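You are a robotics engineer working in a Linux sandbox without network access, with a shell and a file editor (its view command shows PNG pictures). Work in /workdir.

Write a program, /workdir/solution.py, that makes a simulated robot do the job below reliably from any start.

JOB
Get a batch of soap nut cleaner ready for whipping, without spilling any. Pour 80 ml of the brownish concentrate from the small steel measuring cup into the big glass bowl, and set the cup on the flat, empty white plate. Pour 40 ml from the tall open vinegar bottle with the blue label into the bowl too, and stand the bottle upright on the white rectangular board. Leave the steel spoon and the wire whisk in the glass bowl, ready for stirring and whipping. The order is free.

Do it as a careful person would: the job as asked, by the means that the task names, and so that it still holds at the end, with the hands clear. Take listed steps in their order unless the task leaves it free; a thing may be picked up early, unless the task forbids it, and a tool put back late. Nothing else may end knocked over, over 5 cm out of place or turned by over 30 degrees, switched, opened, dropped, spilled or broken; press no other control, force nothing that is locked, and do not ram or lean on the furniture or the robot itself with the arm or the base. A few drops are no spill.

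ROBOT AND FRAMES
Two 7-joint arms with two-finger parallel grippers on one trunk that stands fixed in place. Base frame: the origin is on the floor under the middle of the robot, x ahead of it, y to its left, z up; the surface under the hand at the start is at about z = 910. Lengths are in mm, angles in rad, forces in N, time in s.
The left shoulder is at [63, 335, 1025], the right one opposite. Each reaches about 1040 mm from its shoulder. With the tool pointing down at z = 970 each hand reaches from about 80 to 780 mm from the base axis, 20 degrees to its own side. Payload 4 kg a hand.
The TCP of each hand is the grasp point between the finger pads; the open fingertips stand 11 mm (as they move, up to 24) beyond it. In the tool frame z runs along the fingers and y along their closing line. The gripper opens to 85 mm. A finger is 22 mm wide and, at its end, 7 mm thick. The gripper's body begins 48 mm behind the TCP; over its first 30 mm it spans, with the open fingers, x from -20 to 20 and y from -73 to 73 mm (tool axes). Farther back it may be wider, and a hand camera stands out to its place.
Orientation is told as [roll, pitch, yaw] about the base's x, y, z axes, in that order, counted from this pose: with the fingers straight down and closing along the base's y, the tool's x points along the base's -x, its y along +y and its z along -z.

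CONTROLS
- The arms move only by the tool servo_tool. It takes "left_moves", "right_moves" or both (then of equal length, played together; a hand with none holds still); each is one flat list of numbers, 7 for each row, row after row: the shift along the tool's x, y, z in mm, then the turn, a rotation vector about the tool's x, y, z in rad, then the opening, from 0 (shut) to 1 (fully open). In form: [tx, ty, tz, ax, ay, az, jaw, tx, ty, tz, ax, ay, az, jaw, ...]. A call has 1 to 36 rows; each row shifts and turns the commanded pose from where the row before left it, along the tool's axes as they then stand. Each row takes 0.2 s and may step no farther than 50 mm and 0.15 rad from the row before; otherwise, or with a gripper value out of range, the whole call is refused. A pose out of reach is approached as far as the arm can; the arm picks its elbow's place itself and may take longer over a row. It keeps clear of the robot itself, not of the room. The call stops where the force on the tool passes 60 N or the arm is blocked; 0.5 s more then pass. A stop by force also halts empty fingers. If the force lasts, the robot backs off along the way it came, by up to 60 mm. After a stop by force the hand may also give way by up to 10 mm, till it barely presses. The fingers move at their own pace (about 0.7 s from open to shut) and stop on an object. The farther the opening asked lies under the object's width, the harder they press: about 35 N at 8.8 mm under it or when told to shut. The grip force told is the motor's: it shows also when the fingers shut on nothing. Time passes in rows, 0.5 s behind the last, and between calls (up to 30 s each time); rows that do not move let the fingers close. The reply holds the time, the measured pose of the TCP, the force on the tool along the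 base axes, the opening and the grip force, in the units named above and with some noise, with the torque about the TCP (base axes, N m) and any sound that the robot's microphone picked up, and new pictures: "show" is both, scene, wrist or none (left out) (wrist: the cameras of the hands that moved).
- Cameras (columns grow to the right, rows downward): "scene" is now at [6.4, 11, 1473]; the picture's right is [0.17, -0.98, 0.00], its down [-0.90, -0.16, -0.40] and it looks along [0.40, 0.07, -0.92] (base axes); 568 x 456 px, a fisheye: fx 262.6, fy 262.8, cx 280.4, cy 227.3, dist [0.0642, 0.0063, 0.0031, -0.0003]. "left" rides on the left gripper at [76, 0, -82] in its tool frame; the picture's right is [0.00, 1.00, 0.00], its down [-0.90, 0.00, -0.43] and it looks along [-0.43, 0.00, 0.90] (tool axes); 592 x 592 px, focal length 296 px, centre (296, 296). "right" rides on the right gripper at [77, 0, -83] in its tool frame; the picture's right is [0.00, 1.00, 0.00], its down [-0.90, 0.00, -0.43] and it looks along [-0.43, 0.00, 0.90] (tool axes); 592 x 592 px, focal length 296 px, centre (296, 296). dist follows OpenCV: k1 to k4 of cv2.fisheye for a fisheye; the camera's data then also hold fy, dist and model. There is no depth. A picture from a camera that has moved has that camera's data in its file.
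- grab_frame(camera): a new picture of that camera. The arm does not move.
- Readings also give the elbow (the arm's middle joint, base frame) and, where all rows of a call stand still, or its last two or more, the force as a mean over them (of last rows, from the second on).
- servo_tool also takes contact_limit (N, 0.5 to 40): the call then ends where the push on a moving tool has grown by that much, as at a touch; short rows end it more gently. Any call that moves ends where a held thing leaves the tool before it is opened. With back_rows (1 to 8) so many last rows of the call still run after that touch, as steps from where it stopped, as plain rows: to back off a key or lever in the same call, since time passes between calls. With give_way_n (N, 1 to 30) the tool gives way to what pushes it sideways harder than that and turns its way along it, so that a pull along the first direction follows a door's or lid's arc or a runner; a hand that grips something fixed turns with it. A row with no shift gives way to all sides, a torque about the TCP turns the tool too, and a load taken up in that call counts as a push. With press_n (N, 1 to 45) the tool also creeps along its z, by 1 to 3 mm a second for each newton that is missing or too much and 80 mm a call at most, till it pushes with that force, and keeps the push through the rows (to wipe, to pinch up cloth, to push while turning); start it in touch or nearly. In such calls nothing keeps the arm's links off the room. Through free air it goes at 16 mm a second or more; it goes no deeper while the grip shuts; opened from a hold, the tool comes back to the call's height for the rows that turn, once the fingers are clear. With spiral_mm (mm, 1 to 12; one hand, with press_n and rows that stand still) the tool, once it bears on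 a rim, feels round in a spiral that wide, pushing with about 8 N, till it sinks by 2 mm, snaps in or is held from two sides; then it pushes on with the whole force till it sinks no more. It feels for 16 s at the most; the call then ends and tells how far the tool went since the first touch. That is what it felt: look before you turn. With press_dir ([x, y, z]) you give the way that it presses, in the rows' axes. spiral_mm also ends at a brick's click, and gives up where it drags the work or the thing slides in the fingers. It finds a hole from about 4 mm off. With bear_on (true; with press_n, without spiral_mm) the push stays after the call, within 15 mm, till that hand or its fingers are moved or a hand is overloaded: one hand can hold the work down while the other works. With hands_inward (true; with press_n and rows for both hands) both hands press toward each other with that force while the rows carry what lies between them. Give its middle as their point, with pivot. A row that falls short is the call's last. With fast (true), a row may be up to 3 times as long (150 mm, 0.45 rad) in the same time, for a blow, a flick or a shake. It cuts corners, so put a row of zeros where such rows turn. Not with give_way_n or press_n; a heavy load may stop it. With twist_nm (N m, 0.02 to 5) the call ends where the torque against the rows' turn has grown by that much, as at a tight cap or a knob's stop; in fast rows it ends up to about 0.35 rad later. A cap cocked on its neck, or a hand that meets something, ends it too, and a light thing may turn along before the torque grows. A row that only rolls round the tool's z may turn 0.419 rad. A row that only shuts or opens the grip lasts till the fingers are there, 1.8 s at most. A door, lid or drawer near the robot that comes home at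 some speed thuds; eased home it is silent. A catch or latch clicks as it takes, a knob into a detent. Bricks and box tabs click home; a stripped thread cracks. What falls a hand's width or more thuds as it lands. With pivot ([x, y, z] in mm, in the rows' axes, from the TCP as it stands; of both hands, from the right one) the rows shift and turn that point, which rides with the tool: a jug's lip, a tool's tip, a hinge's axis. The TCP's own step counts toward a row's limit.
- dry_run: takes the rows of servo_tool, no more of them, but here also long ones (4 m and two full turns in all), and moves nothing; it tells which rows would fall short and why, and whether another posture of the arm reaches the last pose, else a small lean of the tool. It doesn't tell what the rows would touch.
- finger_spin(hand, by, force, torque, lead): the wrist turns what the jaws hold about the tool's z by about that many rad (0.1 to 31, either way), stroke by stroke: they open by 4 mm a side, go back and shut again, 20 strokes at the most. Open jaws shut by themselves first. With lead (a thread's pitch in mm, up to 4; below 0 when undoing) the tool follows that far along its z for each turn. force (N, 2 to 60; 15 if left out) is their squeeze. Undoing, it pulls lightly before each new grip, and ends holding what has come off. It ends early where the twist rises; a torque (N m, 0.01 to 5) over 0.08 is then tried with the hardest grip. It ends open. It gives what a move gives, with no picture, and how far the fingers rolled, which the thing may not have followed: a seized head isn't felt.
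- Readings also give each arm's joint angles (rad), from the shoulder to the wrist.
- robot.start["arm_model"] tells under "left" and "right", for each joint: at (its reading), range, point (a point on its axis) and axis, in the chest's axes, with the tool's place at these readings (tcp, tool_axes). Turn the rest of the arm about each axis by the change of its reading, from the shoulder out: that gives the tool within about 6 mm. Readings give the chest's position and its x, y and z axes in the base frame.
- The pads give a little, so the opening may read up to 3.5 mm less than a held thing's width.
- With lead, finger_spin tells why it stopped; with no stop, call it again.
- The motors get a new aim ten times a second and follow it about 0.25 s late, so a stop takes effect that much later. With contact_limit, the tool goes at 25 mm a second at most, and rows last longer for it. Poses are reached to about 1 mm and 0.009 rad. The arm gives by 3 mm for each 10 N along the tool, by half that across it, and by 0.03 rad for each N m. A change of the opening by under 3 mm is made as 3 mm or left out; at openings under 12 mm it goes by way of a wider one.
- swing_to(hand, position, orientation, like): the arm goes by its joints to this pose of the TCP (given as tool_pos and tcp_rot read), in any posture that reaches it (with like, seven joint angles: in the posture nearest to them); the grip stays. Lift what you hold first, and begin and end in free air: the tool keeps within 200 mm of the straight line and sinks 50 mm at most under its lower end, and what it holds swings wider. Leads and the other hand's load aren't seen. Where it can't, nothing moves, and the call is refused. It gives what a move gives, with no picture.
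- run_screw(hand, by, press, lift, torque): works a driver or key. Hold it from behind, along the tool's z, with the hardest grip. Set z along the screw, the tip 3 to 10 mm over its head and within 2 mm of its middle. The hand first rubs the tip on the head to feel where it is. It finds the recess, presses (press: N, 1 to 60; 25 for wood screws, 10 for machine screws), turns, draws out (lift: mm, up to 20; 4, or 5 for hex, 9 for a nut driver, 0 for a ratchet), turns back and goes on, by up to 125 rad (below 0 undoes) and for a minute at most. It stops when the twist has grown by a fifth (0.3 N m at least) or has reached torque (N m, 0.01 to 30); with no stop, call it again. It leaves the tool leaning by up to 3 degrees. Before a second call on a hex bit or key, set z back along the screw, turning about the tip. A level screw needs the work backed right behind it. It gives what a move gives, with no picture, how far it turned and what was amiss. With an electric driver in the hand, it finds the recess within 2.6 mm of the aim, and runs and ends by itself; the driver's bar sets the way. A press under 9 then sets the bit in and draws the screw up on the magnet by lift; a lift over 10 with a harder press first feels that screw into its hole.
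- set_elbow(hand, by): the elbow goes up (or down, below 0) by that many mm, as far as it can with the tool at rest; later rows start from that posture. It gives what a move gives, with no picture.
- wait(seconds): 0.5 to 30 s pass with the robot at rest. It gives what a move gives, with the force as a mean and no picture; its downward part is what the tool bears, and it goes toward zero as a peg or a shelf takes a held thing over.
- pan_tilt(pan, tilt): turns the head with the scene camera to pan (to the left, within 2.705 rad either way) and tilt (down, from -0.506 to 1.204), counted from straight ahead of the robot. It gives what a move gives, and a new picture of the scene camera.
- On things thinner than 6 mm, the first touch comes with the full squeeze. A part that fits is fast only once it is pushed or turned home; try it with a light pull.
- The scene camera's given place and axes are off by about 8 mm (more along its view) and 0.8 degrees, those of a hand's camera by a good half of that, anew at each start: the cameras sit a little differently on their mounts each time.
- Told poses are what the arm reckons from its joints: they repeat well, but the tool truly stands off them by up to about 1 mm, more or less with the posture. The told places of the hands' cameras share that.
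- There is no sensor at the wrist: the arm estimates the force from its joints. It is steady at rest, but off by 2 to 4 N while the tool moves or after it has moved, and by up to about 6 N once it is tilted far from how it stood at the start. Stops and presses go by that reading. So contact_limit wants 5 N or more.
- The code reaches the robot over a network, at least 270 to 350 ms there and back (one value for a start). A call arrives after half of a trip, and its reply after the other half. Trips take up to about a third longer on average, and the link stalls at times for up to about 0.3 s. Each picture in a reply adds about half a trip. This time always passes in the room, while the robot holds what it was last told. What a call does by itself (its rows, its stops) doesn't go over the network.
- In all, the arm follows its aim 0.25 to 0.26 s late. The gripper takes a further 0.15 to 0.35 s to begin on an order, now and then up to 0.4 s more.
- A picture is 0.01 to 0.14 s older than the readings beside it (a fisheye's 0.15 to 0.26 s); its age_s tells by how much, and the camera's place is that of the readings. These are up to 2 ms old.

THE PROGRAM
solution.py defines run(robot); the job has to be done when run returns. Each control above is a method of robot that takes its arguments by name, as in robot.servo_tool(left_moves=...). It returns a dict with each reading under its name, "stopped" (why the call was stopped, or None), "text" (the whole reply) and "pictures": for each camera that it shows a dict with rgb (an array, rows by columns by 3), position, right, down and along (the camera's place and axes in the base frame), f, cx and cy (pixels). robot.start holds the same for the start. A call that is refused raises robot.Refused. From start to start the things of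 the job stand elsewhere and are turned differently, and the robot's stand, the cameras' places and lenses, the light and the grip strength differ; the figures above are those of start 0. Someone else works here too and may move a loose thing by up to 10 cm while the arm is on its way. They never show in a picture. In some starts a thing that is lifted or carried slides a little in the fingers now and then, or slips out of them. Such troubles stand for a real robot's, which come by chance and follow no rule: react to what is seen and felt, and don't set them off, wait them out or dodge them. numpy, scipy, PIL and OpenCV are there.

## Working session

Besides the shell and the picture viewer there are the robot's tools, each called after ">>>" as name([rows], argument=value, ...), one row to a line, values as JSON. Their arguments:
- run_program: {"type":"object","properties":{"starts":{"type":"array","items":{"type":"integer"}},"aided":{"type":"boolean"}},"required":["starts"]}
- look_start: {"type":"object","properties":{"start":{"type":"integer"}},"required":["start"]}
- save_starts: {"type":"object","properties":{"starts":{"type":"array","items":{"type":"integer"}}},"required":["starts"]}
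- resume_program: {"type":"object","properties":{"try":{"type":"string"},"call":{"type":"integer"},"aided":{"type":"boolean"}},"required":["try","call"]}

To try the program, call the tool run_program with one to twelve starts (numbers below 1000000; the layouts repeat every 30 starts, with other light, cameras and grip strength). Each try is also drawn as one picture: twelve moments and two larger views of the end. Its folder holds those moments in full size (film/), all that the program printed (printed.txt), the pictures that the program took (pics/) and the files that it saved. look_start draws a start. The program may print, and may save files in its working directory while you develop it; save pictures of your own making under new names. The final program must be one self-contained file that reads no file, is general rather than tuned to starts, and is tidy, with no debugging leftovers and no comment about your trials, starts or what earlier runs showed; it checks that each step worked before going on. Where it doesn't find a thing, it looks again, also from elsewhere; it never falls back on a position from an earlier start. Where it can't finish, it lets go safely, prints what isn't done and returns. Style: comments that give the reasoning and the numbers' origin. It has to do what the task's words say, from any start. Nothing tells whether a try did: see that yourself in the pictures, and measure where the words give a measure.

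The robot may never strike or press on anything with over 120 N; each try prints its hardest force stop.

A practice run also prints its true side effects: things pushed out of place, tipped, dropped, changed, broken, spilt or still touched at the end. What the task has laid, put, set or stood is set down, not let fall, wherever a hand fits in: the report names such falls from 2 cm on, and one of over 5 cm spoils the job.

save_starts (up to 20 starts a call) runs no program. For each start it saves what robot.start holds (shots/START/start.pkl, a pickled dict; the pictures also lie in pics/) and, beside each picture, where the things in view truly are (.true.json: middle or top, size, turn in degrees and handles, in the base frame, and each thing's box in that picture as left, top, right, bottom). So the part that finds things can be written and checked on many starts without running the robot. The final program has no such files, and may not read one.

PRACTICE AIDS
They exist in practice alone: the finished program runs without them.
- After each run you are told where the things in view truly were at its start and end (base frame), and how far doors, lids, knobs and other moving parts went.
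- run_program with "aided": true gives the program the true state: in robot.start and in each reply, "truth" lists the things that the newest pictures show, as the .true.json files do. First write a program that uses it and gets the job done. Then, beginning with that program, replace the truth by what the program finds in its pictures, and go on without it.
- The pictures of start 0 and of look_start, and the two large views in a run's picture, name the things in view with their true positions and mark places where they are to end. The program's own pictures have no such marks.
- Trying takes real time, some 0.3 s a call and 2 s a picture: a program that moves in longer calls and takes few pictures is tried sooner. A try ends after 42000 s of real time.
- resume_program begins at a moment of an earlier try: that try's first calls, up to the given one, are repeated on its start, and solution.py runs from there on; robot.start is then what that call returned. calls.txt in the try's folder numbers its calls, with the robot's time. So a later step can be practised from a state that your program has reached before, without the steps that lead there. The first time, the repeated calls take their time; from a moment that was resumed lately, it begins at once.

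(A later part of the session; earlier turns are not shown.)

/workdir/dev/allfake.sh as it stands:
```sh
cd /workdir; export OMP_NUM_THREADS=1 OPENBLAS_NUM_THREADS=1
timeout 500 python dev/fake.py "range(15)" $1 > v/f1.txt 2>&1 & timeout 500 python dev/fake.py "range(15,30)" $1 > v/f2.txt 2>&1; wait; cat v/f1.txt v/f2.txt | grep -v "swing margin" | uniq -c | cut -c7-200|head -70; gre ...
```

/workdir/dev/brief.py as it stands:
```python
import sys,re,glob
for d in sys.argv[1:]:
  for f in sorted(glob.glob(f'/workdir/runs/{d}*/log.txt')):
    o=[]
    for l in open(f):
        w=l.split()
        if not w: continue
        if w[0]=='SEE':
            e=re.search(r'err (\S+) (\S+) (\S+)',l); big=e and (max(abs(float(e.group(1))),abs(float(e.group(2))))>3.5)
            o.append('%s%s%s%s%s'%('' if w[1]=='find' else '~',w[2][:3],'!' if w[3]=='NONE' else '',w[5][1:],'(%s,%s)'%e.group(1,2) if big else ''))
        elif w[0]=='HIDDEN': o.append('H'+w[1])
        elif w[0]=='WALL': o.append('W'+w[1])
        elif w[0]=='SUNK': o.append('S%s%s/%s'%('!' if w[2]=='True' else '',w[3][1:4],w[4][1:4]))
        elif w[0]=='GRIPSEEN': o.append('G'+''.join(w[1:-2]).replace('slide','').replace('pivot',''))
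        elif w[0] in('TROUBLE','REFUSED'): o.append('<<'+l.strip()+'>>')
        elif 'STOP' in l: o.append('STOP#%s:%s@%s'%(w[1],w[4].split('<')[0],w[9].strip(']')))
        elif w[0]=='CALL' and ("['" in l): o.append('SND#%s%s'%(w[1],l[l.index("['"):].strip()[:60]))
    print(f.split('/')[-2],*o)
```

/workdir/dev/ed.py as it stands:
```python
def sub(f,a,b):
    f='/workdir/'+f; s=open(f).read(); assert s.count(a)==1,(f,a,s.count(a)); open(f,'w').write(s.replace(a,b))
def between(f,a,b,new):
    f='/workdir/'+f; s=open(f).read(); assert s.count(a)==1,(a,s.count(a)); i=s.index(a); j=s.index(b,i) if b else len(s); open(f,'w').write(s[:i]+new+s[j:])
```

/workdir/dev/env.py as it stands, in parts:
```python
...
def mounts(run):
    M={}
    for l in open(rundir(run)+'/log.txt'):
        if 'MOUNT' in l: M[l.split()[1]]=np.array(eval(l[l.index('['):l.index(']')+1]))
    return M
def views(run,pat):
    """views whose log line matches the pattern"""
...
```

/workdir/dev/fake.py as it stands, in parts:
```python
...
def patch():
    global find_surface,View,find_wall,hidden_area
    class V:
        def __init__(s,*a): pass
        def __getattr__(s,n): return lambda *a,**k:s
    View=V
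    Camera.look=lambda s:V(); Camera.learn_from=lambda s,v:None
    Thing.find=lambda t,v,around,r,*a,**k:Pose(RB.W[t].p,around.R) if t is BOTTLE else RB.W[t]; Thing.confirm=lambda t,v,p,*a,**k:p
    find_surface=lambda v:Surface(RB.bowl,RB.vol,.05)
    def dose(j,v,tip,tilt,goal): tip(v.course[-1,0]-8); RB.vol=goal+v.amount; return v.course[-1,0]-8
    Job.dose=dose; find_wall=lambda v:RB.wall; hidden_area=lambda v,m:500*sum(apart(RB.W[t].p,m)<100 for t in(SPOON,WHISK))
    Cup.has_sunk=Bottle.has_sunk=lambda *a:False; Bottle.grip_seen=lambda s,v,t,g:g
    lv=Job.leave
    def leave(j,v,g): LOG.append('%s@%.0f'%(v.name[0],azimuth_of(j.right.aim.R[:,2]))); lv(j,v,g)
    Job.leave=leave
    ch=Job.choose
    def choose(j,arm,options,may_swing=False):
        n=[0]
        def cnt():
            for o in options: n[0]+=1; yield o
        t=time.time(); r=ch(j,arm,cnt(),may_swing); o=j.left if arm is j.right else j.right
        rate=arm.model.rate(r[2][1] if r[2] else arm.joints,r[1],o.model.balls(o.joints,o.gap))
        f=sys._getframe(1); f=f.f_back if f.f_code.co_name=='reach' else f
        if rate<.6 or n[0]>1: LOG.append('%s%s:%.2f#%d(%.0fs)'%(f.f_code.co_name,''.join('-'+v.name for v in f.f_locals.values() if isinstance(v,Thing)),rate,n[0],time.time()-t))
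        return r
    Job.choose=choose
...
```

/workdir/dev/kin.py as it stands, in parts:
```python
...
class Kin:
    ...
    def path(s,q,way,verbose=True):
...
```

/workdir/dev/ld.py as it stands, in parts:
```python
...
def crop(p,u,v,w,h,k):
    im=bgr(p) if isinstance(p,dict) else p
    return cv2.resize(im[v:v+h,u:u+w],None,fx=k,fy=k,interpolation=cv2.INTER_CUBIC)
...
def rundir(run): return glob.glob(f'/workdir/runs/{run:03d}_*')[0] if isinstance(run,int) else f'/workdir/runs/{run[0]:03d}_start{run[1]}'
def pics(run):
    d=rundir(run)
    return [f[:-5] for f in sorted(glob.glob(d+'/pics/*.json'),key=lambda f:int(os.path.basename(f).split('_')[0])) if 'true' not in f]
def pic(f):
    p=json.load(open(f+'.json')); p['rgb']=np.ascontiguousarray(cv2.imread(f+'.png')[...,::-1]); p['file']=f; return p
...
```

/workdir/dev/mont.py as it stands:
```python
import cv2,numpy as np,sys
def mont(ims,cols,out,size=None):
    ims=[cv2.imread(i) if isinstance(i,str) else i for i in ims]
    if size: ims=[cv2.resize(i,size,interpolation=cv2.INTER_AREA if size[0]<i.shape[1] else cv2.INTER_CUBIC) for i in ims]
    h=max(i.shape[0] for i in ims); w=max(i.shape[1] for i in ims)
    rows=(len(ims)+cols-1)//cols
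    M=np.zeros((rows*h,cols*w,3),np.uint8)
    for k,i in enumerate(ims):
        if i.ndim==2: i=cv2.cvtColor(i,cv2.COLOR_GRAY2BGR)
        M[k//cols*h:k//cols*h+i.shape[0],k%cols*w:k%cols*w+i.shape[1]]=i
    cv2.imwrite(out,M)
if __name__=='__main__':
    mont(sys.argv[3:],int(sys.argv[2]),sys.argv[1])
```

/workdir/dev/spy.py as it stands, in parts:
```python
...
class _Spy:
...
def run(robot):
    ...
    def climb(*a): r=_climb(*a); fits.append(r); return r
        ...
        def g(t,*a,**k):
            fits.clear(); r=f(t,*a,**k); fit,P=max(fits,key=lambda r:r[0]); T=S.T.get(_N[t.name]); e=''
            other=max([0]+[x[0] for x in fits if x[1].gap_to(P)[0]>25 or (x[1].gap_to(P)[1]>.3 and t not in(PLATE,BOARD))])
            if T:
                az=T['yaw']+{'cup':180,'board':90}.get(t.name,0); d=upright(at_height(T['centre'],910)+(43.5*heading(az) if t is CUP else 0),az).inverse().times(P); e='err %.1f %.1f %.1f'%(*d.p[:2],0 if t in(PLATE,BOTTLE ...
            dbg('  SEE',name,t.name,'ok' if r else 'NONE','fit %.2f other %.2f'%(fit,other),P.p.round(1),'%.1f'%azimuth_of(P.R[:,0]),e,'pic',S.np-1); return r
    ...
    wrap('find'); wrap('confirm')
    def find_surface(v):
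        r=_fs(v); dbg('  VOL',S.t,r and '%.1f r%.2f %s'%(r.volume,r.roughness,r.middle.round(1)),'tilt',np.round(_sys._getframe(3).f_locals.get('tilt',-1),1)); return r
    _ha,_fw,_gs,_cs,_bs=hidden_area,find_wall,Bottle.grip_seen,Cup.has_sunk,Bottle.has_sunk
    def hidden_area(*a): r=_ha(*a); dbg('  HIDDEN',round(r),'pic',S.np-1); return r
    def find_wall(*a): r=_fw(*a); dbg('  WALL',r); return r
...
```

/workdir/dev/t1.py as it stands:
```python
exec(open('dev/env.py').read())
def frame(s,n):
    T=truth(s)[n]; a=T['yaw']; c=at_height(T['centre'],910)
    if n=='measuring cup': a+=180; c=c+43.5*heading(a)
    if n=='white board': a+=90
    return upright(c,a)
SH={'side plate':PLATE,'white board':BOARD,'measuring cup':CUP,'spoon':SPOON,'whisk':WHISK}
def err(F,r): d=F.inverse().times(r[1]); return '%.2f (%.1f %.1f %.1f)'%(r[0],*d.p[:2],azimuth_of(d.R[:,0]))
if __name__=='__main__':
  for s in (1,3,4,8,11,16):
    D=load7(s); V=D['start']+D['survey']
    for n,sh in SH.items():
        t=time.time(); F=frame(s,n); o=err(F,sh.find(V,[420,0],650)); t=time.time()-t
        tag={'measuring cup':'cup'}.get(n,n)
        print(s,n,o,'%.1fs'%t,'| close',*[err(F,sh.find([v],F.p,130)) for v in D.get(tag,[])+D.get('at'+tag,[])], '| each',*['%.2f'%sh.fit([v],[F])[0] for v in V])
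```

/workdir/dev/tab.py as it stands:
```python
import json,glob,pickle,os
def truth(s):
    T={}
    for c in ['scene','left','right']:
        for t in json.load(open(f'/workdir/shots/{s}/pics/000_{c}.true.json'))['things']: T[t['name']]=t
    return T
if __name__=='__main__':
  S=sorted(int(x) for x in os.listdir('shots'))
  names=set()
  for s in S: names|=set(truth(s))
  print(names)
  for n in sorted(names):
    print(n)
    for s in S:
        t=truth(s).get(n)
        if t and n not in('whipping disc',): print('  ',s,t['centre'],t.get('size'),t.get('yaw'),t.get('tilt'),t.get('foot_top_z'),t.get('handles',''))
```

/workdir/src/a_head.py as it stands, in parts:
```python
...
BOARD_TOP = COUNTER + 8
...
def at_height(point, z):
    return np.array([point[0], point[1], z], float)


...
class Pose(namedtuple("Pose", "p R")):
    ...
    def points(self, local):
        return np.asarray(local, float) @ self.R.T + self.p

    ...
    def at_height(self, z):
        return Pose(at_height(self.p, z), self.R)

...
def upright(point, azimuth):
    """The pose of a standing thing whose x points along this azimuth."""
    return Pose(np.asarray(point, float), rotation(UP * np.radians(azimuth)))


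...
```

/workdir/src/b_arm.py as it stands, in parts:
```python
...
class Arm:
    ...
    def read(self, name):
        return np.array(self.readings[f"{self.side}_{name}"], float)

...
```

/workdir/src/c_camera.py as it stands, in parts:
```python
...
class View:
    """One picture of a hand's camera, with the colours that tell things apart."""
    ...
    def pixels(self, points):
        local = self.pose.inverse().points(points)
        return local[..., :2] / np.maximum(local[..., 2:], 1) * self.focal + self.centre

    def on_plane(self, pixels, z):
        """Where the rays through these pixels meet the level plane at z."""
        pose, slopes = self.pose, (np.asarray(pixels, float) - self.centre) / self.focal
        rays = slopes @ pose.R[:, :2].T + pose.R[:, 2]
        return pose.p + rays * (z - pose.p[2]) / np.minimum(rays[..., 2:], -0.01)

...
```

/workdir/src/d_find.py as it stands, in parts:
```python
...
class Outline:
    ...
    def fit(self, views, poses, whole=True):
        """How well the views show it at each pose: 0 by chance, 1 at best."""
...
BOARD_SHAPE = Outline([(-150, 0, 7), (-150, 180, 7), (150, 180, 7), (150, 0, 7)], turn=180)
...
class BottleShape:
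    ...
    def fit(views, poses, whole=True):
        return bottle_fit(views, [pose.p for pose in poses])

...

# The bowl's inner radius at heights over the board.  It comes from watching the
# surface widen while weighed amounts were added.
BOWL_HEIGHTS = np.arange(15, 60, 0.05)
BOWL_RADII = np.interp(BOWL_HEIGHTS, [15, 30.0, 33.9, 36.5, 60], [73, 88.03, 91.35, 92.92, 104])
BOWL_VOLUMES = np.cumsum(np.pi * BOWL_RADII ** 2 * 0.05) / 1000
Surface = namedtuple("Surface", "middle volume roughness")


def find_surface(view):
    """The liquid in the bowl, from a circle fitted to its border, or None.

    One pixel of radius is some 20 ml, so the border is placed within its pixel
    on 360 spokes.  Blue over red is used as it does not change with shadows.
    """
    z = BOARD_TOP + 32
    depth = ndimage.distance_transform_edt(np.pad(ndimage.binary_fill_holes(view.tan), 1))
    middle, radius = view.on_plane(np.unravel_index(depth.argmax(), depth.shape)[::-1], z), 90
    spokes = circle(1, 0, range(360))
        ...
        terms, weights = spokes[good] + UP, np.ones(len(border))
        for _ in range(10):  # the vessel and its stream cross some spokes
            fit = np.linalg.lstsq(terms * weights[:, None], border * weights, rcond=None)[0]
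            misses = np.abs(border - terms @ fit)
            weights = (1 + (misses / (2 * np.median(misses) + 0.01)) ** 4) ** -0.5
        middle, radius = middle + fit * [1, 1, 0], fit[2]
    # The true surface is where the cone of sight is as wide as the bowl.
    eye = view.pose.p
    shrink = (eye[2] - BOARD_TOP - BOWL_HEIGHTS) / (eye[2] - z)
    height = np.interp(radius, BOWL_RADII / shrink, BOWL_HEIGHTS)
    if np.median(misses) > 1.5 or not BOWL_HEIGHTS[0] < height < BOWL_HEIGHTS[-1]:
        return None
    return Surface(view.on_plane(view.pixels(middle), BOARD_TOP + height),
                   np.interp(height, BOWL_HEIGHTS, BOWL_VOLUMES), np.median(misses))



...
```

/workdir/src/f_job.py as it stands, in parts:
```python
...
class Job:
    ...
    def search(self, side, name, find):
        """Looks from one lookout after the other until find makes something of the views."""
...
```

>>> run_program(starts=[30,3,4,7,12,29], aided=true)

```text
start 30: the program ran to its end; ended at 711 s after 404 calls; force stops 0; side effects: vinegar tipped; vinegar is still touched; picture: runs/011_start30/film.png
truly, at the start (base frame, mm): measuring cup middle [350.0, -142.0, 936.0], turned -90.0 degrees; glass bowl middle [635.0, 100.0, 970.0], turned -90.0 degrees; side plate middle [317.0, -391.0, 920.0], turned -108.0 degrees; vinegar bottle middle [393.0, 34.0, 1026.0], turned -117.0 degrees; white board middle [635.0, 100.0, 914.0], turned -88.0 degrees; spoon middle [381.0, 269.0, 919.0], turned -83.0 degrees; whisk middle [280.0, 280.0, 937.0], turned -90.0 degrees; whipping disc middle [497.0, -143.0, 942.0], turned to -0.0 degrees (shut 0.0, open 360.0); blender foot middle [574.0, -143.0, 941.0], turned -90.0 degrees; lid middle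 [420.0, 450.0, 919.0], turned -90.0 degrees
truly, at the end (base frame, mm): measuring cup middle [557.0, -616.0, 954.0], turned 179.0 degrees; glass bowl middle [635.0, 100.0, 970.0], turned -90.0 degrees; side plate middle [317.0, -391.0, 920.0], turned -108.0 degrees; vinegar bottle middle [288.0, -426.0, 1242.0], turned 113.0 degrees; white board middle [635.0, 100.0, 914.0], turned -88.0 degrees; spoon middle [381.0, 269.0, 919.0], turned -83.0 degrees; whisk middle [280.0, 280.0, 937.0], turned -90.0 degrees; lid middle [420.0, 450.0, 919.0], turned -90.0 degrees; soap nut dish middle [580.0, -410.0, 925.0], turned -90.0 degrees
truly, parts that move: whipping disc turns from 0 (shut) to 360 (open) degrees: -0 at the start, -0 to -0 on the way, -0 at the end; top drawer slides from 0 (shut) to 635 (open) mm: 0 at the start, 0 to 0 on the way, 0 at the end; kettle switch turns from 0 (shut) to 14 (open) degrees: 0 at the start, 0 to 0 on the way, 0 at the end; kettle lid turns from 0 (shut) to 82 (open) degrees: -0 at the start, -0 to -0 on the way, -0 at the end; kitchen scale tare button slides from 0 (shut) to 2 (open) mm: -0 at the start, -0 to -0 on the way, -0 at the end; second drawer slides from 0 (shut) to 635 (open) mm: 0 at the start, 0 to 0 on the way, 0 at the end; blender high speed button slides from 0 (shut) to 3 (open) mm: -0 at the start, -0 to -0 on the way, -0 at the end; blender low speed button slides from 0 (shut) to 3 (open) mm: -0 at the start, -0 to -0 on the way, -0 at the end
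Poured 79 ml from the cup.
Poured 40 ml from the bottle.
Trouble: the right arm ended 18 mm short (None).
Trouble: the right arm has no safe way.
Trouble: the right arm has no safe way.
Trouble: the right arm has no safe way.
Trouble: the right arm has no safe way.
Trouble: the right arm has no safe way.
Not done: the spoon is not in its place.
Not done: the whisk is not in its place.

start 3: the program ran to its end; ended at 622 s after 360 calls; force stops 0; side effects: measuring cup tipped; measuring cup is still touched; measuring cup doesn't lie flat; picture: runs/011_start3/film.png
truly, at the start (base frame, mm): measuring cup middle [350.0, -142.0, 936.0], turned -90.0 degrees; glass bowl middle [635.0, 100.0, 970.0], turned -90.0 degrees; side plate middle [350.0, -280.0, 920.0], turned -90.0 degrees; vinegar bottle middle [288.0, 207.0, 1026.0], turned 117.0 degrees; white board middle [635.0, 100.0, 914.0], turned -88.0 degrees; spoon middle [426.0, 225.0, 919.0], turned -89.0 degrees; whisk middle [300.0, 434.0, 937.0], turned 113.0 degrees; whipping disc middle [497.0, -143.0, 942.0], turned to -0.0 degrees (shut 0.0, open 360.0); blender foot middle [574.0, -143.0, 941.0], turned -90.0 degrees; lid middle [420.0, 450.0, 919.0], turned -90.0 degrees
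truly, at the end (base frame, mm): measuring cup middle [243.0, -413.0, 1252.0], turned 165.0 degrees; glass bowl middle [635.0, 100.0, 970.0], turned -90.0 degrees; side plate middle [350.0, -280.0, 920.0], turned -90.0 degrees; vinegar bottle middle [592.0, -619.0, 1044.0], turned 27.0 degrees; white board middle [635.0, 100.0, 914.0], turned -88.0 degrees; spoon middle [426.0, 225.0, 919.0], turned -89.0 degrees; whisk middle [300.0, 434.0, 937.0], turned 113.0 degrees; lid middle [420.0, 450.0, 919.0], turned -90.0 degrees; soap nut middle [541.0, -415.0, 923.0], turned -90.0 degrees; soap nut middle [551.0, -441.0, 922.0], turned -90.0 degrees; soap nut middle [553.0, -402.0, 923.0], turned -90.0 degrees; soap nut middle [561.0, -423.0, 923.0], turned -90.0 degrees; soap nut middle [575.0, -400.0, 923.0], turned -90.0 degrees; soap nut middle [576.0, -448.0, 922.0], turned -90.0 degrees; soap nut dish middle [580.0, -410.0, 925.0], turned -90.0 degrees; soap nut middle [586.0, -413.0, 923.0], turned -90.0 degrees
truly, parts that move: whipping disc turns from 0 (shut) to 360 (open) degrees: -0 at the start, -0 to -0 on the way, -0 at the end; top drawer slides from 0 (shut) to 635 (open) mm: 0 at the start, 0 to 0 on the way, 0 at the end; kitchen scale tare button slides from 0 (shut) to 2 (open) mm: -0 at the start, -0 to -0 on the way, -0 at the end; kettle switch turns from 0 (shut) to 14 (open) degrees: 0 at the start, 0 to 0 on the way, 0 at the end; kettle lid turns from 0 (shut) to 82 (open) degrees: -0 at the start, -0 to -0 on the way, -0 at the end; blender high speed button slides from 0 (shut) to 3 (open) mm: -0 at the start, -0 to -0 on the way, -0 at the end; blender low speed button slides from 0 (shut) to 3 (open) mm: -0 at the start, -0 to -0 on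 the way, -0 at the end; spray bottle trigger turns from 0 (shut) to 20 (open) degrees: -0 at the start, -0 to -0 on the way, -0 at the end
Poured 79 ml from the cup.
Poured 40 ml from the bottle.
Trouble: the right arm ended 130 mm short (stopped in row 5 (right hand): the arm was blocked (upper arm on something outside); the commanded pose is now the measured one).
Trouble: the right arm has no safe way.
Trouble: the right arm has no safe way.
Not done: the spoon is not in its place.

start 4: the program ran to its end; ended at 681 s after 372 calls; force stops 0; side effects: none; picture: runs/011_start4/film.png
truly, at the start (base frame, mm): measuring cup middle [350.0, -192.0, 936.0], turned -90.0 degrees; glass bowl middle [635.0, 50.0, 970.0], turned -90.0 degrees; side plate middle [370.0, -446.0, 920.0], turned -168.0 degrees; vinegar bottle middle [381.0, -38.0, 1026.0], turned -59.0 degrees; white board middle [635.0, 50.0, 914.0], turned -88.0 degrees; spoon middle [363.0, 166.0, 919.0], turned -94.0 degrees; whisk middle [264.0, 196.0, 937.0], turned 86.0 degrees; whipping disc middle [497.0, -193.0, 942.0], turned to -0.0 degrees (shut 0.0, open 360.0); blender foot middle [574.0, -193.0, 941.0], turned -90.0 degrees; lid middle [420.0, 400.0, 919.0], turned -90.0 degrees
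truly, at the end (base frame, mm): measuring cup middle [343.0, -479.0, 942.0], turned -130.0 degrees; glass bowl middle [635.0, 50.0, 970.0], turned -90.0 degrees; side plate middle [370.0, -446.0, 920.0], turned -168.0 degrees; vinegar bottle middle [590.0, -669.0, 1044.0], turned -156.0 degrees; white board middle [635.0, 50.0, 914.0], turned -88.0 degrees; spoon middle [363.0, 166.0, 919.0], turned -94.0 degrees; whisk middle [264.0, 196.0, 937.0], turned 86.0 degrees; lid middle [420.0, 400.0, 919.0], turned -90.0 degrees; soap nut middle [541.0, -465.0, 923.0], turned -90.0 degrees; soap nut middle [553.0, -452.0, 923.0], turned -90.0 degrees; soap nut middle [551.0, -491.0, 922.0], turned -90.0 degrees; soap nut middle [561.0, -473.0, 923.0], turned -90.0 degrees; soap nut middle [575.0, -450.0, 923.0], turned -90.0 degrees; whipping disc middle [497.0, -193.0, 942.0], turned to -0.0 degrees (shut 0.0, open 360.0); soap nut dish middle [580.0, -460.0, 925.0], turned -90.0 degrees; soap nut middle [576.0, -498.0, 922.0], turned -90.0 degrees
truly, parts that move: whipping disc turns from 0 (shut) to 360 (open) degrees: -0 at the start, -0 to -0 on the way, -0 at the end; blender high speed button slides from 0 (shut) to 3 (open) mm: -0 at the start, -0 to -0 on the way, -0 at the end; top drawer slides from 0 (shut) to 635 (open) mm: 0 at the start, 0 to 0 on the way, 0 at the end; kettle switch turns from 0 (shut) to 14 (open) degrees: 0 at the start, 0 to 0 on the way, 0 at the end; kettle lid turns from 0 (shut) to 82 (open) degrees: -0 at the start, -0 to -0 on the way, -0 at the end; kitchen scale tare button slides from 0 (shut) to 2 (open) mm: -0 at the start, -0 to -0 on the way, -0 at the end; second drawer slides from 0 (shut) to 635 (open) mm: 0 at the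 start, 0 to 0 on the way, 0 at the end; blender low speed button slides from 0 (shut) to 3 (open) mm: -0 at the start, -0 to -0 on the way, -0 at the end
Poured 80 ml from the cup.
Poured 43 ml from the bottle.

start 7: the program ran to its end; ended at 444 s after 211 calls; force stops 0; side effects: spilled 64 ml or g; spilled 64 ml, and the words allow no drop; something was spilt; picture: runs/011_start7/film.png
truly, at the start (base frame, mm): measuring cup middle [350.0, -192.0, 936.0], turned -90.0 degrees; glass bowl middle [635.0, 50.0, 970.0], turned -90.0 degrees; side plate middle [353.0, -438.0, 920.0], turned -21.0 degrees; vinegar bottle middle [381.0, 33.0, 1026.0], turned 91.0 degrees; white board middle [635.0, 50.0, 914.0], turned -88.0 degrees; spoon middle [403.0, 190.0, 919.0], turned -66.0 degrees; whisk middle [280.0, 230.0, 937.0], turned -90.0 degrees; whipping disc middle [497.0, -193.0, 942.0], turned to -0.0 degrees (shut 0.0, open 360.0); blender foot middle [574.0, -193.0, 941.0], turned -90.0 degrees; lid middle [420.0, 400.0, 919.0], turned -90.0 degrees
truly, at the end (base frame, mm): measuring cup middle [549.0, -663.0, 954.0], turned 173.0 degrees; glass bowl middle [635.0, 50.0, 970.0], turned -90.0 degrees; side plate middle [353.0, -438.0, 920.0], turned -21.0 degrees; vinegar bottle middle [595.0, -667.0, 1050.0], turned -7.0 degrees; white board middle [635.0, 50.0, 914.0], turned -88.0 degrees; spoon middle [403.0, 190.0, 919.0], turned -66.0 degrees; whisk middle [280.0, 230.0, 937.0], turned -90.0 degrees; lid middle [420.0, 400.0, 919.0], turned -90.0 degrees; soap nut middle [541.0, -465.0, 923.0], turned -90.0 degrees; soap nut middle [553.0, -452.0, 923.0], turned -90.0 degrees; soap nut middle [551.0, -491.0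, 922.0], turned -90.0 degrees; soap nut middle [561.0, -473.0, 923.0], turned -90.0 degrees; soap nut middle [575.0, -450.0, 923.0], turned -90.0 degrees; whipping disc middle [497.0, -193.0, 942.0], turned to -0.0 degrees (shut 0.0, open 360.0); soap nut dish middle [580.0, -460.0, 925.0], turned -90.0 degrees; soap nut middle [576.0, -498.0, 922.0], turned -90.0 degrees
truly, parts that move: whipping disc turns from 0 (shut) to 360 (open) degrees: -0 at the start, -0 to -0 on the way, -0 at the end; blender high speed button slides from 0 (shut) to 3 (open) mm: -0 at the start, -0 to -0 on the way, -0 at the end; top drawer slides from 0 (shut) to 635 (open) mm: 0 at the start, 0 to 0 on the way, 0 at the end; kettle switch turns from 0 (shut) to 14 (open) degrees: 0 at the start, 0 to 0 on the way, 0 at the end; kettle lid turns from 0 (shut) to 82 (open) degrees: -0 at the start, -0 to -0 on the way, -0 at the end; kitchen scale tare button slides from 0 (shut) to 2 (open) mm: -0 at the start, -0 to -0 on the way, -0 at the end; spray bottle trigger turns from 0 (shut) to 20 (open) degrees: -0 at the start, -0 to -0 on the way, -0 at the end; blender low speed button slides from 0 (shut) to 3 (open) mm: -0 at the start, -0 to -0 on the way, -0 at the end
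Trouble: the cup slipped out of the fingers.
Poured 41 ml from the bottle.
Trouble: the right arm has no safe way.
Trouble: the right arm has no safe way.
Trouble: the right arm has no safe way.
Trouble: the right arm has no safe way.
Trouble: the right arm has no safe way.
Not done: the cup is not in its place.
Not done: the spoon is not in its place.
Not done: only 0 of 80 ml came from the cup.

start 12: the program ran to its end; ended at 664 s after 373 calls; force stops 0; side effects: none; picture: runs/011_start12/film.png
truly, at the start (base frame, mm): measuring cup middle [350.0, -192.0, 936.0], turned -90.0 degrees; glass bowl middle [635.0, 50.0, 970.0], turned -90.0 degrees; side plate middle [327.0, -443.0, 920.0], turned 91.0 degrees; vinegar bottle middle [424.0, 113.0, 1026.0], turned -54.0 degrees; white board middle [635.0, 50.0, 914.0], turned -88.0 degrees; spoon middle [383.0, 240.0, 919.0], turned 0.0 degrees; whisk middle [280.0, 230.0, 937.0], turned -90.0 degrees; whipping disc middle [497.0, -193.0, 942.0], turned to -0.0 degrees (shut 0.0, open 360.0); blender foot middle [574.0, -193.0, 941.0], turned -90.0 degrees; lid middle [420.0, 400.0, 919.0], turned -90.0 degrees
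truly, at the end (base frame, mm): measuring cup middle [301.0, -475.0, 942.0], turned -129.0 degrees; glass bowl middle [635.0, 50.0, 970.0], turned -90.0 degrees; side plate middle [327.0, -443.0, 920.0], turned 91.0 degrees; vinegar bottle middle [592.0, -668.0, 1044.0], turned -153.0 degrees; white board middle [635.0, 50.0, 914.0], turned -88.0 degrees; spoon middle [383.0, 240.0, 919.0], turned 0.0 degrees; whisk middle [280.0, 230.0, 937.0], turned -90.0 degrees; lid middle [420.0, 400.0, 919.0], turned -90.0 degrees; soap nut middle [541.0, -465.0, 923.0], turned -90.0 degrees; soap nut middle [553.0, -452.0, 923.0], turned -90.0 degrees; soap nut middle [551.0, -491.0, 922.0], turned -90.0 degrees; soap nut middle [561.0, -473.0, 923.0], turned -90.0 degrees; soap nut middle [575.0, -450.0, 923.0], turned -90.0 degrees; whipping disc middle [497.0, -193.0, 942.0], turned to -0.0 degrees (shut 0.0, open 360.0); soap nut dish middle [580.0, -460.0, 925.0], turned -90.0 degrees; soap nut middle [576.0, -498.0, 922.0], turned -90.0 degrees
truly, parts that move: whipping disc turns from 0 (shut) to 360 (open) degrees: -0 at the start, -0 to -0 on the way, -0 at the end; top drawer slides from 0 (shut) to 635 (open) mm: 0 at the start, 0 to 0 on the way, 0 at the end; kettle switch turns from 0 (shut) to 14 (open) degrees: 0 at the start, 0 to 0 on the way, 0 at the end; kettle lid turns from 0 (shut) to 82 (open) degrees: -0 at the start, -0 to -0 on the way, -0 at the end; kitchen scale tare button slides from 0 (shut) to 2 (open) mm: -0 at the start, -0 to -0 on the way, -0 at the end; second drawer slides from 0 (shut) to 635 (open) mm: 0 at the start, 0 to 0 on the way, 0 at the end; blender high speed button slides from 0 (shut) to 3 (open) mm: -0 at the start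, -0 to -0 on the way, -0 at the end; blender low speed button slides from 0 (shut) to 3 (open) mm: -0 at the start, -0 to -0 on the way, -0 at the end
Poured 80 ml from the cup.
Poured 42 ml from the bottle.

start 29: the program ran to its end; ended at 673 s after 374 calls; force stops 0; side effects: none; picture: runs/011_start29/film.png
truly, at the start (base frame, mm): measuring cup middle [300.0, -192.0, 936.0], turned -90.0 degrees; glass bowl middle [585.0, 50.0, 970.0], turned -90.0 degrees; side plate middle [309.0, -442.0, 920.0], turned 75.0 degrees; vinegar bottle middle [378.0, 61.0, 1026.0], turned 130.0 degrees; white board middle [585.0, 50.0, 914.0], turned -88.0 degrees; spoon middle [333.0, 240.0, 919.0], turned 0.0 degrees; whisk middle [230.0, 230.0, 937.0], turned -90.0 degrees; whipping disc middle [447.0, -193.0, 942.0], turned to -0.0 degrees (shut 0.0, open 360.0); blender foot middle [524.0, -193.0, 941.0], turned -90.0 degrees; lid middle [370.0, 400.0, 919.0], turned -90.0 degrees; paper towel middle [555.0, 384.0, 914.0], its own corners [[435.0, 484.0, 910.0], [447.0, 273.0, 914.0], [672.0, 284.0, 911.0], [659.0, 503.0, 910.0]], 96% lying open
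truly, at the end (base frame, mm): measuring cup middle [280.0, -471.0, 942.0], turned -129.0 degrees; glass bowl middle [585.0, 50.0, 970.0], turned -90.0 degrees; side plate middle [309.0, -442.0, 920.0], turned 75.0 degrees; vinegar bottle middle [540.0, -669.0, 1044.0], turned 27.0 degrees; white board middle [585.0, 50.0, 914.0], turned -88.0 degrees; spoon middle [333.0, 240.0, 919.0], turned 0.0 degrees; whisk middle [230.0, 230.0, 937.0], turned -90.0 degrees; lid middle [370.0, 400.0, 919.0], turned -90.0 degrees; soap nut middle [491.0, -465.0, 923.0], turned -90.0 degrees; soap nut middle [503.0, -452.0, 923.0], turned -90.0 degrees; soap nut middle [501.0, -491.0, 922.0], turned -90.0 degrees; soap nut middle [511.0, -473.0, 923.0], turned -90.0 degrees; soap nut middle [525.0, -450.0, 923.0], turned -90.0 degrees; soap nut dish middle [530.0, -460.0, 925.0], turned -90.0 degrees; soap nut middle [536.0, -463.0, 923.0], turned -90.0 degrees; soap nut middle [526.0, -498.0, 922.0], turned -90.0 degrees
truly, parts that move: whipping disc turns from 0 (shut) to 360 (open) degrees: -0 at the start, -0 to -0 on the way, -0 at the end; blender high speed button slides from 0 (shut) to 3 (open) mm: -0 at the start, -0 to -0 on the way, -0 at the end; top drawer slides from 0 (shut) to 635 (open) mm: 0 at the start, 0 to 0 on the way, 0 at the end; kettle switch turns from 0 (shut) to 14 (open) degrees: 0 at the start, 0 to 0 on the way, 0 at the end; kettle lid turns from 0 (shut) to 82 (open) degrees: -0 at the start, -0 to -0 on the way, -0 at the end; kitchen scale tare button slides from 0 (shut) to 2 (open) mm: -0 at the start, -0 to -0 on the way, -0 at the end; second drawer slides from 0 (shut) to 635 (open) mm: 0 at the start, 0 to 0 on the way, 0 at the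 end; blender low speed button slides from 0 (shut) to 3 (open) mm: -0 at the start, -0 to -0 on the way, -0 at the end
Poured 82 ml from the cup.
Poured 40 ml from the bottle.
```

```bash
cd /workdir && python - <<'EOF'
import cv2,glob,numpy as np,sys
sys.path.insert(0,'dev')
from mont import mont
ims=[]
for s in (30,3,4,7,12,29):
    for k in range(1,5):
        im=cv2.imread(f'runs/011_start{s}/scale{k}.png')
        im=np.zeros((130,260,3),np.uint8) if im is None else im[220:350,190:450].copy()
        cv2.putText(im,f'{s}.{k}',(0,15),0,.5,(0,255,0)); ims.append(im)
mont(ims,4,'v/scale.png')
EOF
python dev/brief.py 011_start7 011_start3
```

```text
011_start7 W-830 bot.64 cup.66 pla.97 boa.68 spo.49 whi.42 cup.64 ~cup.64 ~cup.72(-4.7,-1.9) S.72/.65 S.72/.73 STOP#23:servo_tool@q[-1.4 cup.57 S!.73/.52 cup.56 S!.65/.48 STOP#48:lift@984.2 STOP#50:lift@984.3 cup.61 S.70/.68 S!.70/.43 STOP#64:lift@968.4 <<TROUBLE the cup slipped out of the fingers>> bot.56 ~bot.46 S.00/.00 S.00/.00 boa.73 GTrue[0.0.0.][0.1.-0.] bot.59 cup!.28(-70.4,328.7) cup.32(-68.8,331.6) <<TROUBLE the right arm has no safe way>> cup.31(-68.5,332.1) <<TROUBLE the right arm has no safe way>> cup!.30(-68.5,331.8) cup.34(-70.6,329.5) <<TROUBLE the right arm has no safe way>> bot.62 ~bot.65 S.00/.00 S.00/.00 STOP#201:servo_tool@q[-1.4 <<TROUBLE the right arm has no safe way>> <<TROUBLE the right arm has no safe way>>
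011_start3 W-820 bot.61 cup.71 pla.88 boa.63 spo.57 whi.42 cup.66 ~cup.79 ~cup.77 S.72/.73 S.72/.73 STOP#23:servo_tool@q[-1.4 cup.61 S.70/.70 S.70/.70 bot.70 ~bot.74 S.00/.00 S.00/.00 bot.83 S.00/.00 S.00/.00 cup.73 ~cup.79 ~cup.78 S.73/.74 S.73/.74 bot!.43(-3.7,1.1) pla.75 pla.71 cup.56 bot.72 ~bot.73 S.00/.00 S.00/.00 boa.73 GTrue[0.0.1.][0.1.-0.] bot.69 STOP#319:reach@1069.2 <<TROUBLE the right arm ended 130 mm short (stopped in row 5 (right hand): the arm was blocked (upper arm on something outside); the commanded pose is now the measured one)>> bot.73 ~bot.74 S.00/.00 S.00/.00 cup.58 ~cup.60 ~cup.68 S.73/.72 S.73/.72 <<TROUBLE the right arm has no safe way>> cup!.26 cup.31(232.2,196.8) <<TROUBLE the right arm has no safe way>>
011_start30 W-760 bot.80 cup.70 pla.89 boa.66 spo.54 whi.40 cup.64 ~cup.75 ~cup.77 S.66/.69 S.66/.69 STOP#23:servo_tool@q[-1.4 cup.58 S!.68/.54 STOP#38:lift@982.6 STOP#40:lift@982.6 cup.57 S.69/.69 S.69/.68 bot.92(3.7,1.6) ~bot.79 S.00/.00 S.00/.00 bot.85 S.00/.00 S.00/.00 cup.70 ~cup.78 ~cup.78 S.67/.68 S.67/.69 bot.76 pla.70 pla.71 cup.55 bot.89(4.4,1.3) ~bot.78 S.00/.00 S.00/.00 boa.73 GTrue[0.0.2.][0.1.-0.] bot.79 cup.57 ~cup.57 ~cup.62 S.67/.67 S.67/.67 cup.58 STOP#358:rises_to@1012.4 STOP#359:lift@979.9 STOP#361:lift@980.3 cup.21(102.6,7.4) <<TROUBLE the right arm ended 18 mm short (None)>> bot.82(3.6,2.3) ~bot.75 S.00/.00 S.00/.00 <<TROUBLE the right arm has no safe way>> cup!.19(-49.7,-4.1) cup.33(-45.2,327.2) <<TROUBLE the right arm has no safe way>> bot!.25(-19.1,-32.0) bot!.28(81.6,-357.3) bot.78(-284.0,-66.2) bot!.28(-26.8,-23.6) bot!.29(77.3,-361.2) bot.77(-270.8,-60.6) <<TROUBLE the right arm has no safe way>> <<TROUBLE the right arm has no safe way>> <<TROUBLE the right arm has no safe way>>[ WARN:0@0.044] global loadsave.cpp:275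 findDecoder imread_('runs/011_start30/scale4.png'): can't open/read file: check file path/integrity
[ WARN:0@0.070] global loadsave.cpp:275 findDecoder imread_('runs/011_start3/scale4.png'): can't open/read file: check file path/integrity
[ WARN:0@0.123] global loadsave.cpp:275 findDecoder imread_('runs/011_start7/scale3.png'): can't open/read file: check file path/integrity
[ WARN:0@0.123] global loadsave.cpp:275 findDecoder imread_('runs/011_start7/scale4.png'): can't open/read file: check file path/integrity
```

View /workdir/v/scale.png

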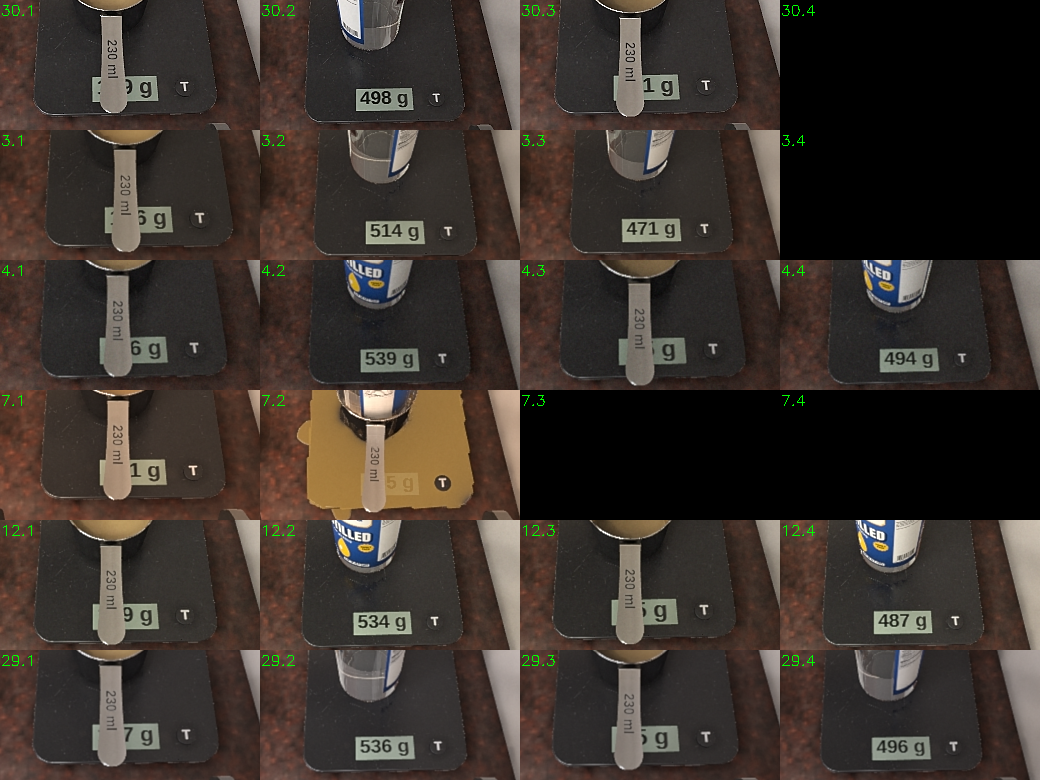

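```bash
cd /workdir && cat > dev/k1.py <<'EOF'
exec(open('/workdir/dev/env.py').read())
def calm(run):
    """lists of calm views: per pour, groups"""
    M=mounts(run); P=pics(run); groups=[]; last=-9; pours=[]
    for l in open(rundir(run)+'/log.txt'):
        if ' carry<pour ' in l and (not pours or pours[-1]): pours.append([])
        m=re.search(r'grab_frame (\w+) PIC (\d+)',l)
        if l.startswith('CALL'):
            if m and 'surface<volume' in l: cur=int(m.group(2))
            elif m: cur=None
            if 'servo_tool' in l: fresh=True
        if 'VOL' in l and l.split()[-1]=='-1' and pours and cur:
            if fresh: pours[-1].append([]); fresh=False
            v=View(pic(P[cur]),M['left']); v.file=P[cur]+'.png'; pours[-1][-1].append(v)
    return pours
if __name__=='__main__':
  for s in (30,3,4,12,29):
    for p in calm((11,s)):
        print(s,[[round(find_surface(v).volume,1) for v in g] for g in p],p[0][0].focal,np.ptp([v.told.p for g in p for v in g],axis=0))
  p=calm((11,12))[1]; q=calm((11,29))[1]
  mont([crop(cv2.imread(v.file),130,40,330,330,1.6) for v in(p[1][-1],p[-1][-1],q[1][-1],q[-1][-1])],2,'v/a.png')
EOF
python dev/k1.py
```

```text
30 [[np.float64(320.9)], [np.float64(320.8), np.float64(320.7)], [np.float64(399.6), np.float64(399.5)]] 295.6 [0.  0.1 0. ]
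30 [[np.float64(398.9)], [np.float64(398.2), np.float64(398.8)], [np.float64(438.8), np.float64(438.9)]] 295.6 [0.1 0.1 0.1]
3 [[np.float64(304.0)], [np.float64(303.6), np.float64(304.2)], [np.float64(382.6), np.float64(382.5)]] 295.6 [0.1 0.2 0.1]
3 [[np.float64(382.2)], [np.float64(382.5), np.float64(382.5)], [np.float64(423.9), np.float64(423.1), np.float64(423.9), np.float64(423.0), np.float64(423.0)]] 295.6 [0.1 0.1 0. ]
4 [[np.float64(304.0)], [np.float64(303.6), np.float64(303.5)], [np.float64(383.7), np.float64(383.4)]] 295.6 [0.  0.1 0. ]
4 [[np.float64(383.1)], [np.float64(383.3), np.float64(383.5)], [np.float64(426.1), np.float64(426.1)]] 295.6 [0.1 0.1 0. ]
12 [[np.float64(291.8)], [np.float64(291.6), np.float64(291.7)], [np.float64(371.5), np.float64(371.1)]] 295.6 [0.1 0.1 0. ]
12 [[np.float64(371.7)], [np.float64(371.3), np.float64(371.7)], [np.float64(414.5), np.float64(413.2), np.float64(413.1)]] 295.6 [0.  0.1 0.1]
29 [[np.float64(309.9)], [np.float64(309.9), np.float64(310.1)], [np.float64(392.1), np.float64(392.3)]] 295.6 [0.  0.1 0. ]
29 [[np.float64(390.3)], [np.float64(390.5), np.float64(390.6)], [np.float64(429.8), np.float64(430.4)]] 295.6 [0.  0.1 0.1]
```

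View /workdir/v/a.png

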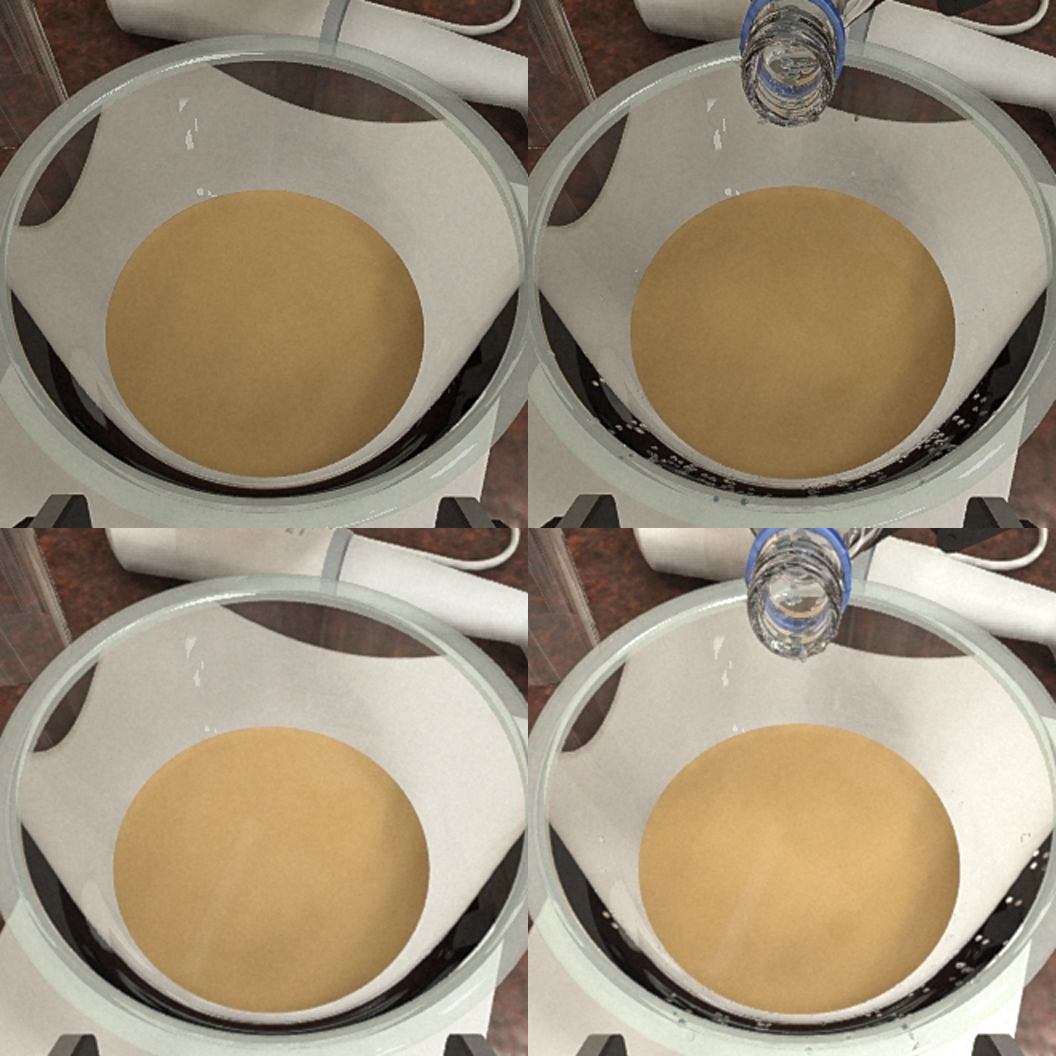

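```bash
cd /workdir && cat > dev/k2.py <<'EOF'
exec(open('/workdir/dev/env.py').read())
def scale_of(view,shape,pose):
    best=[]
    P0=shape.points.copy()
    for k in np.arange(.985,1.0151,.0025):
        shape.points=P0*[k,k,1]; best.append((climb(lambda ps:shape.fit([view],ps,False),pose)[0],k))
    shape.points=P0; b=np.array(best); i=np.clip(b[:,0].argmax(),2,len(b)-3); c=np.polyfit(b[i-2:i+3,1]-1,b[i-2:i+3,0],2); return -c[1]/c[0]/2*100
for run in [(10,s) for s in(1,5,8,10,19,20)]+[(11,s) for s in (30,3,4,12,29)]:
    V=views(run,'surface<'); far=[v for v in V if v.told.p[2]>1300][0]; close=[v for v in V if v.told.p[2]<1220][0]
    T=truth(run[1]%30)['glass bowl']['centre']; a,b=find_surface(far),find_surface(close)
    print(run,'far %.1f close %.1f'%(a.volume,b.volume),'board scale %% %.2f'%scale_of(far,BOARD_SHAPE,upright(at_height(T,910),2)),(a.middle-T)[:2],(b.middle-T)[:2],close.mount[:3],close.focal,close.centre)
EOF
python dev/k2.py
```

```text
(10, 1) far 306.3 close 309.8 board scale % 0.13 [-0.3  -0.09] [ 0.03 -0.12] [-0.49  0.5  -5.54] 295.6 [295.5 295.5]
(10, 5) far 299.4 close 300.4 board scale % 0.10 [0.69 0.76] [0.78 0.94] [ 0.89 -4.26 -0.52] 295.6 [295.5 295.5]
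(10, 8) far 300.8 close 305.4 board scale % 0.41 [ 0.25 -0.71] [ 0.23 -0.87] [ 2.23 -0.59 -1.31] 295.6 [295.5 295.5]
(10, 10) far 298.2 close 299.0 board scale % -0.04 [ 0.05 -0.07] [0.29 0.15] [2.97 1.43 5.97] 295.6 [295.5 295.5]
(10, 19) far 306.8 close 308.3 board scale % -0.35 [-0.24 -0.36] [-0.13 -0.25] [0.07 1.61 2.67] 295.6 [295.5 295.5]
(10, 20) far 304.5 close 301.3 board scale % -0.55 [-1.3  -0.72] [-1.3  -0.31] [ 0.77 -4.55 -6.2 ] 295.6 [295.5 295.5]
(11, 30) far 316.8 close 321.0 board scale % 0.33 [0.7  0.36] [0.41 0.5 ] [-1.05  2.92 -0.6 ] 295.6 [295.5 295.5]
(11, 3) far 302.0 close 304.3 board scale % -0.08 [0.02 1.06] [-0.36  0.67] [-0.65 -0.74  3.01] 295.6 [295.5 295.5]
(11, 4) far 298.9 close 303.4 board scale % 0.68 [ 0.55 -0.68] [ 0.17 -0.56] [0.52 0.36 0.19] 295.6 [295.5 295.5]
(11, 12) far 296.4 close 292.1 board scale % -0.59 [-0.26 -0.29] [-0.49 -0.03] [ 1.71 -0.73  2.29] 295.6 [295.5 295.5]
(11, 29) far 304.5 close 310.0 board scale % 0.22 [1.75 0.41] [1.54 0.1 ] [-2.13 -1.71 -1.37] 295.6 [295.5 295.5]
```

```bash
cd /workdir && python - <<'EOF'
import sys; sys.path.insert(0,'dev')
from ed import *
between('src/d_find.py',"# The bowl's inner radius at heights","    \"\"\"The liquid in the bowl, from",'''# The bowl's inner radius at heights over the board.  It comes from watching the
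# surface widen while weighed amounts were added to the batch's water.
WATER_LEVEL = 30.0
BOWL_HEIGHTS = np.arange(15, 60, 0.05)
BOWL_RADII = np.interp(BOWL_HEIGHTS, [15, 30.0, 33.9, 36.5, 60], [73, 88.03, 91.35, 92.92, 104])
BOWL_VOLUMES = np.cumsum(np.pi * BOWL_RADII ** 2 * 0.05) / 1000
# The last field is the scale that would put the surface at the water's level.
Surface = namedtuple("Surface", "middle volume roughness tare_scale")


def find_surface(view, scale=1.0):
''')
between('src/d_find.py',"    shrink = (eye[2]","def hidden_area",'''    apparent = BOWL_RADII * (eye[2] - z) / (eye[2] - BOARD_TOP - BOWL_HEIGHTS)
    height = np.interp(radius * scale, apparent, BOWL_HEIGHTS)
    if np.median(misses) > 1.5 or not BOWL_HEIGHTS[0] < height < BOWL_HEIGHTS[-1]:
        return None
    return Surface(view.on_plane(view.pixels(middle), BOARD_TOP + height),
                   np.interp(height, BOWL_HEIGHTS, BOWL_VOLUMES), np.median(misses),
                   np.interp(WATER_LEVEL, BOWL_HEIGHTS, apparent) / radius)


''')
sub('dev/spy.py','''    def find_surface(v):
        r=_fs(v);''','''    def find_surface(v,*a):
        r=_fs(v,*a);''')
sub('dev/fake.py','find_surface=lambda v:Surface(RB.bowl,RB.vol,.05)','find_surface=lambda v,k=1:Surface(RB.bowl,RB.vol,.05,1)')
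EOF
cat > dev/k3.py <<'EOF'
exec(open('/workdir/dev/k1.py').read().split("if __name__")[0])
TR={30:(78,None),3:(None,43),4:(81,45),12:(84,47),29:(82,40)}
for s in TR:
    ps=calm((11,s)); k=np.mean([find_surface(v).tare_scale for v in ps[0][1]])
    o=[]
    for p,t in zip(ps,TR[s]):
        a,b=(np.mean([find_surface(v,k).volume for v in g[-2:]]) for g in(p[1],p[-1]))
        o.append('%.1f->%.1f = %.1f true %s (%s)'%(a,b,b-a,t,t and '%+.1f'%(t-b+a)))
    print(s,'%.4f'%k,*o)
EOF
python dev/k3.py
```

```text
30 0.9926 307.4->385.2 = 77.8 true 78 (+0.2) 384.1->420.4 = 36.2 true None (None)
3 1.0022 307.4->386.8 = 79.4 true None (None) 386.8->428.5 = 41.7 true 43 (+1.3)
4 1.0024 307.4->388.2 = 80.8 true 81 (+0.2) 388.1->432.1 = 44.0 true 45 (+1.0)
12 1.0101 307.4->390.5 = 83.1 true 84 (+0.9) 390.7->438.1 = 47.3 true 47 (-0.3)
29 0.9985 307.4->389.4 = 82.0 true 82 (+0.0) 387.7->426.5 = 38.7 true 40 (+1.3)
```

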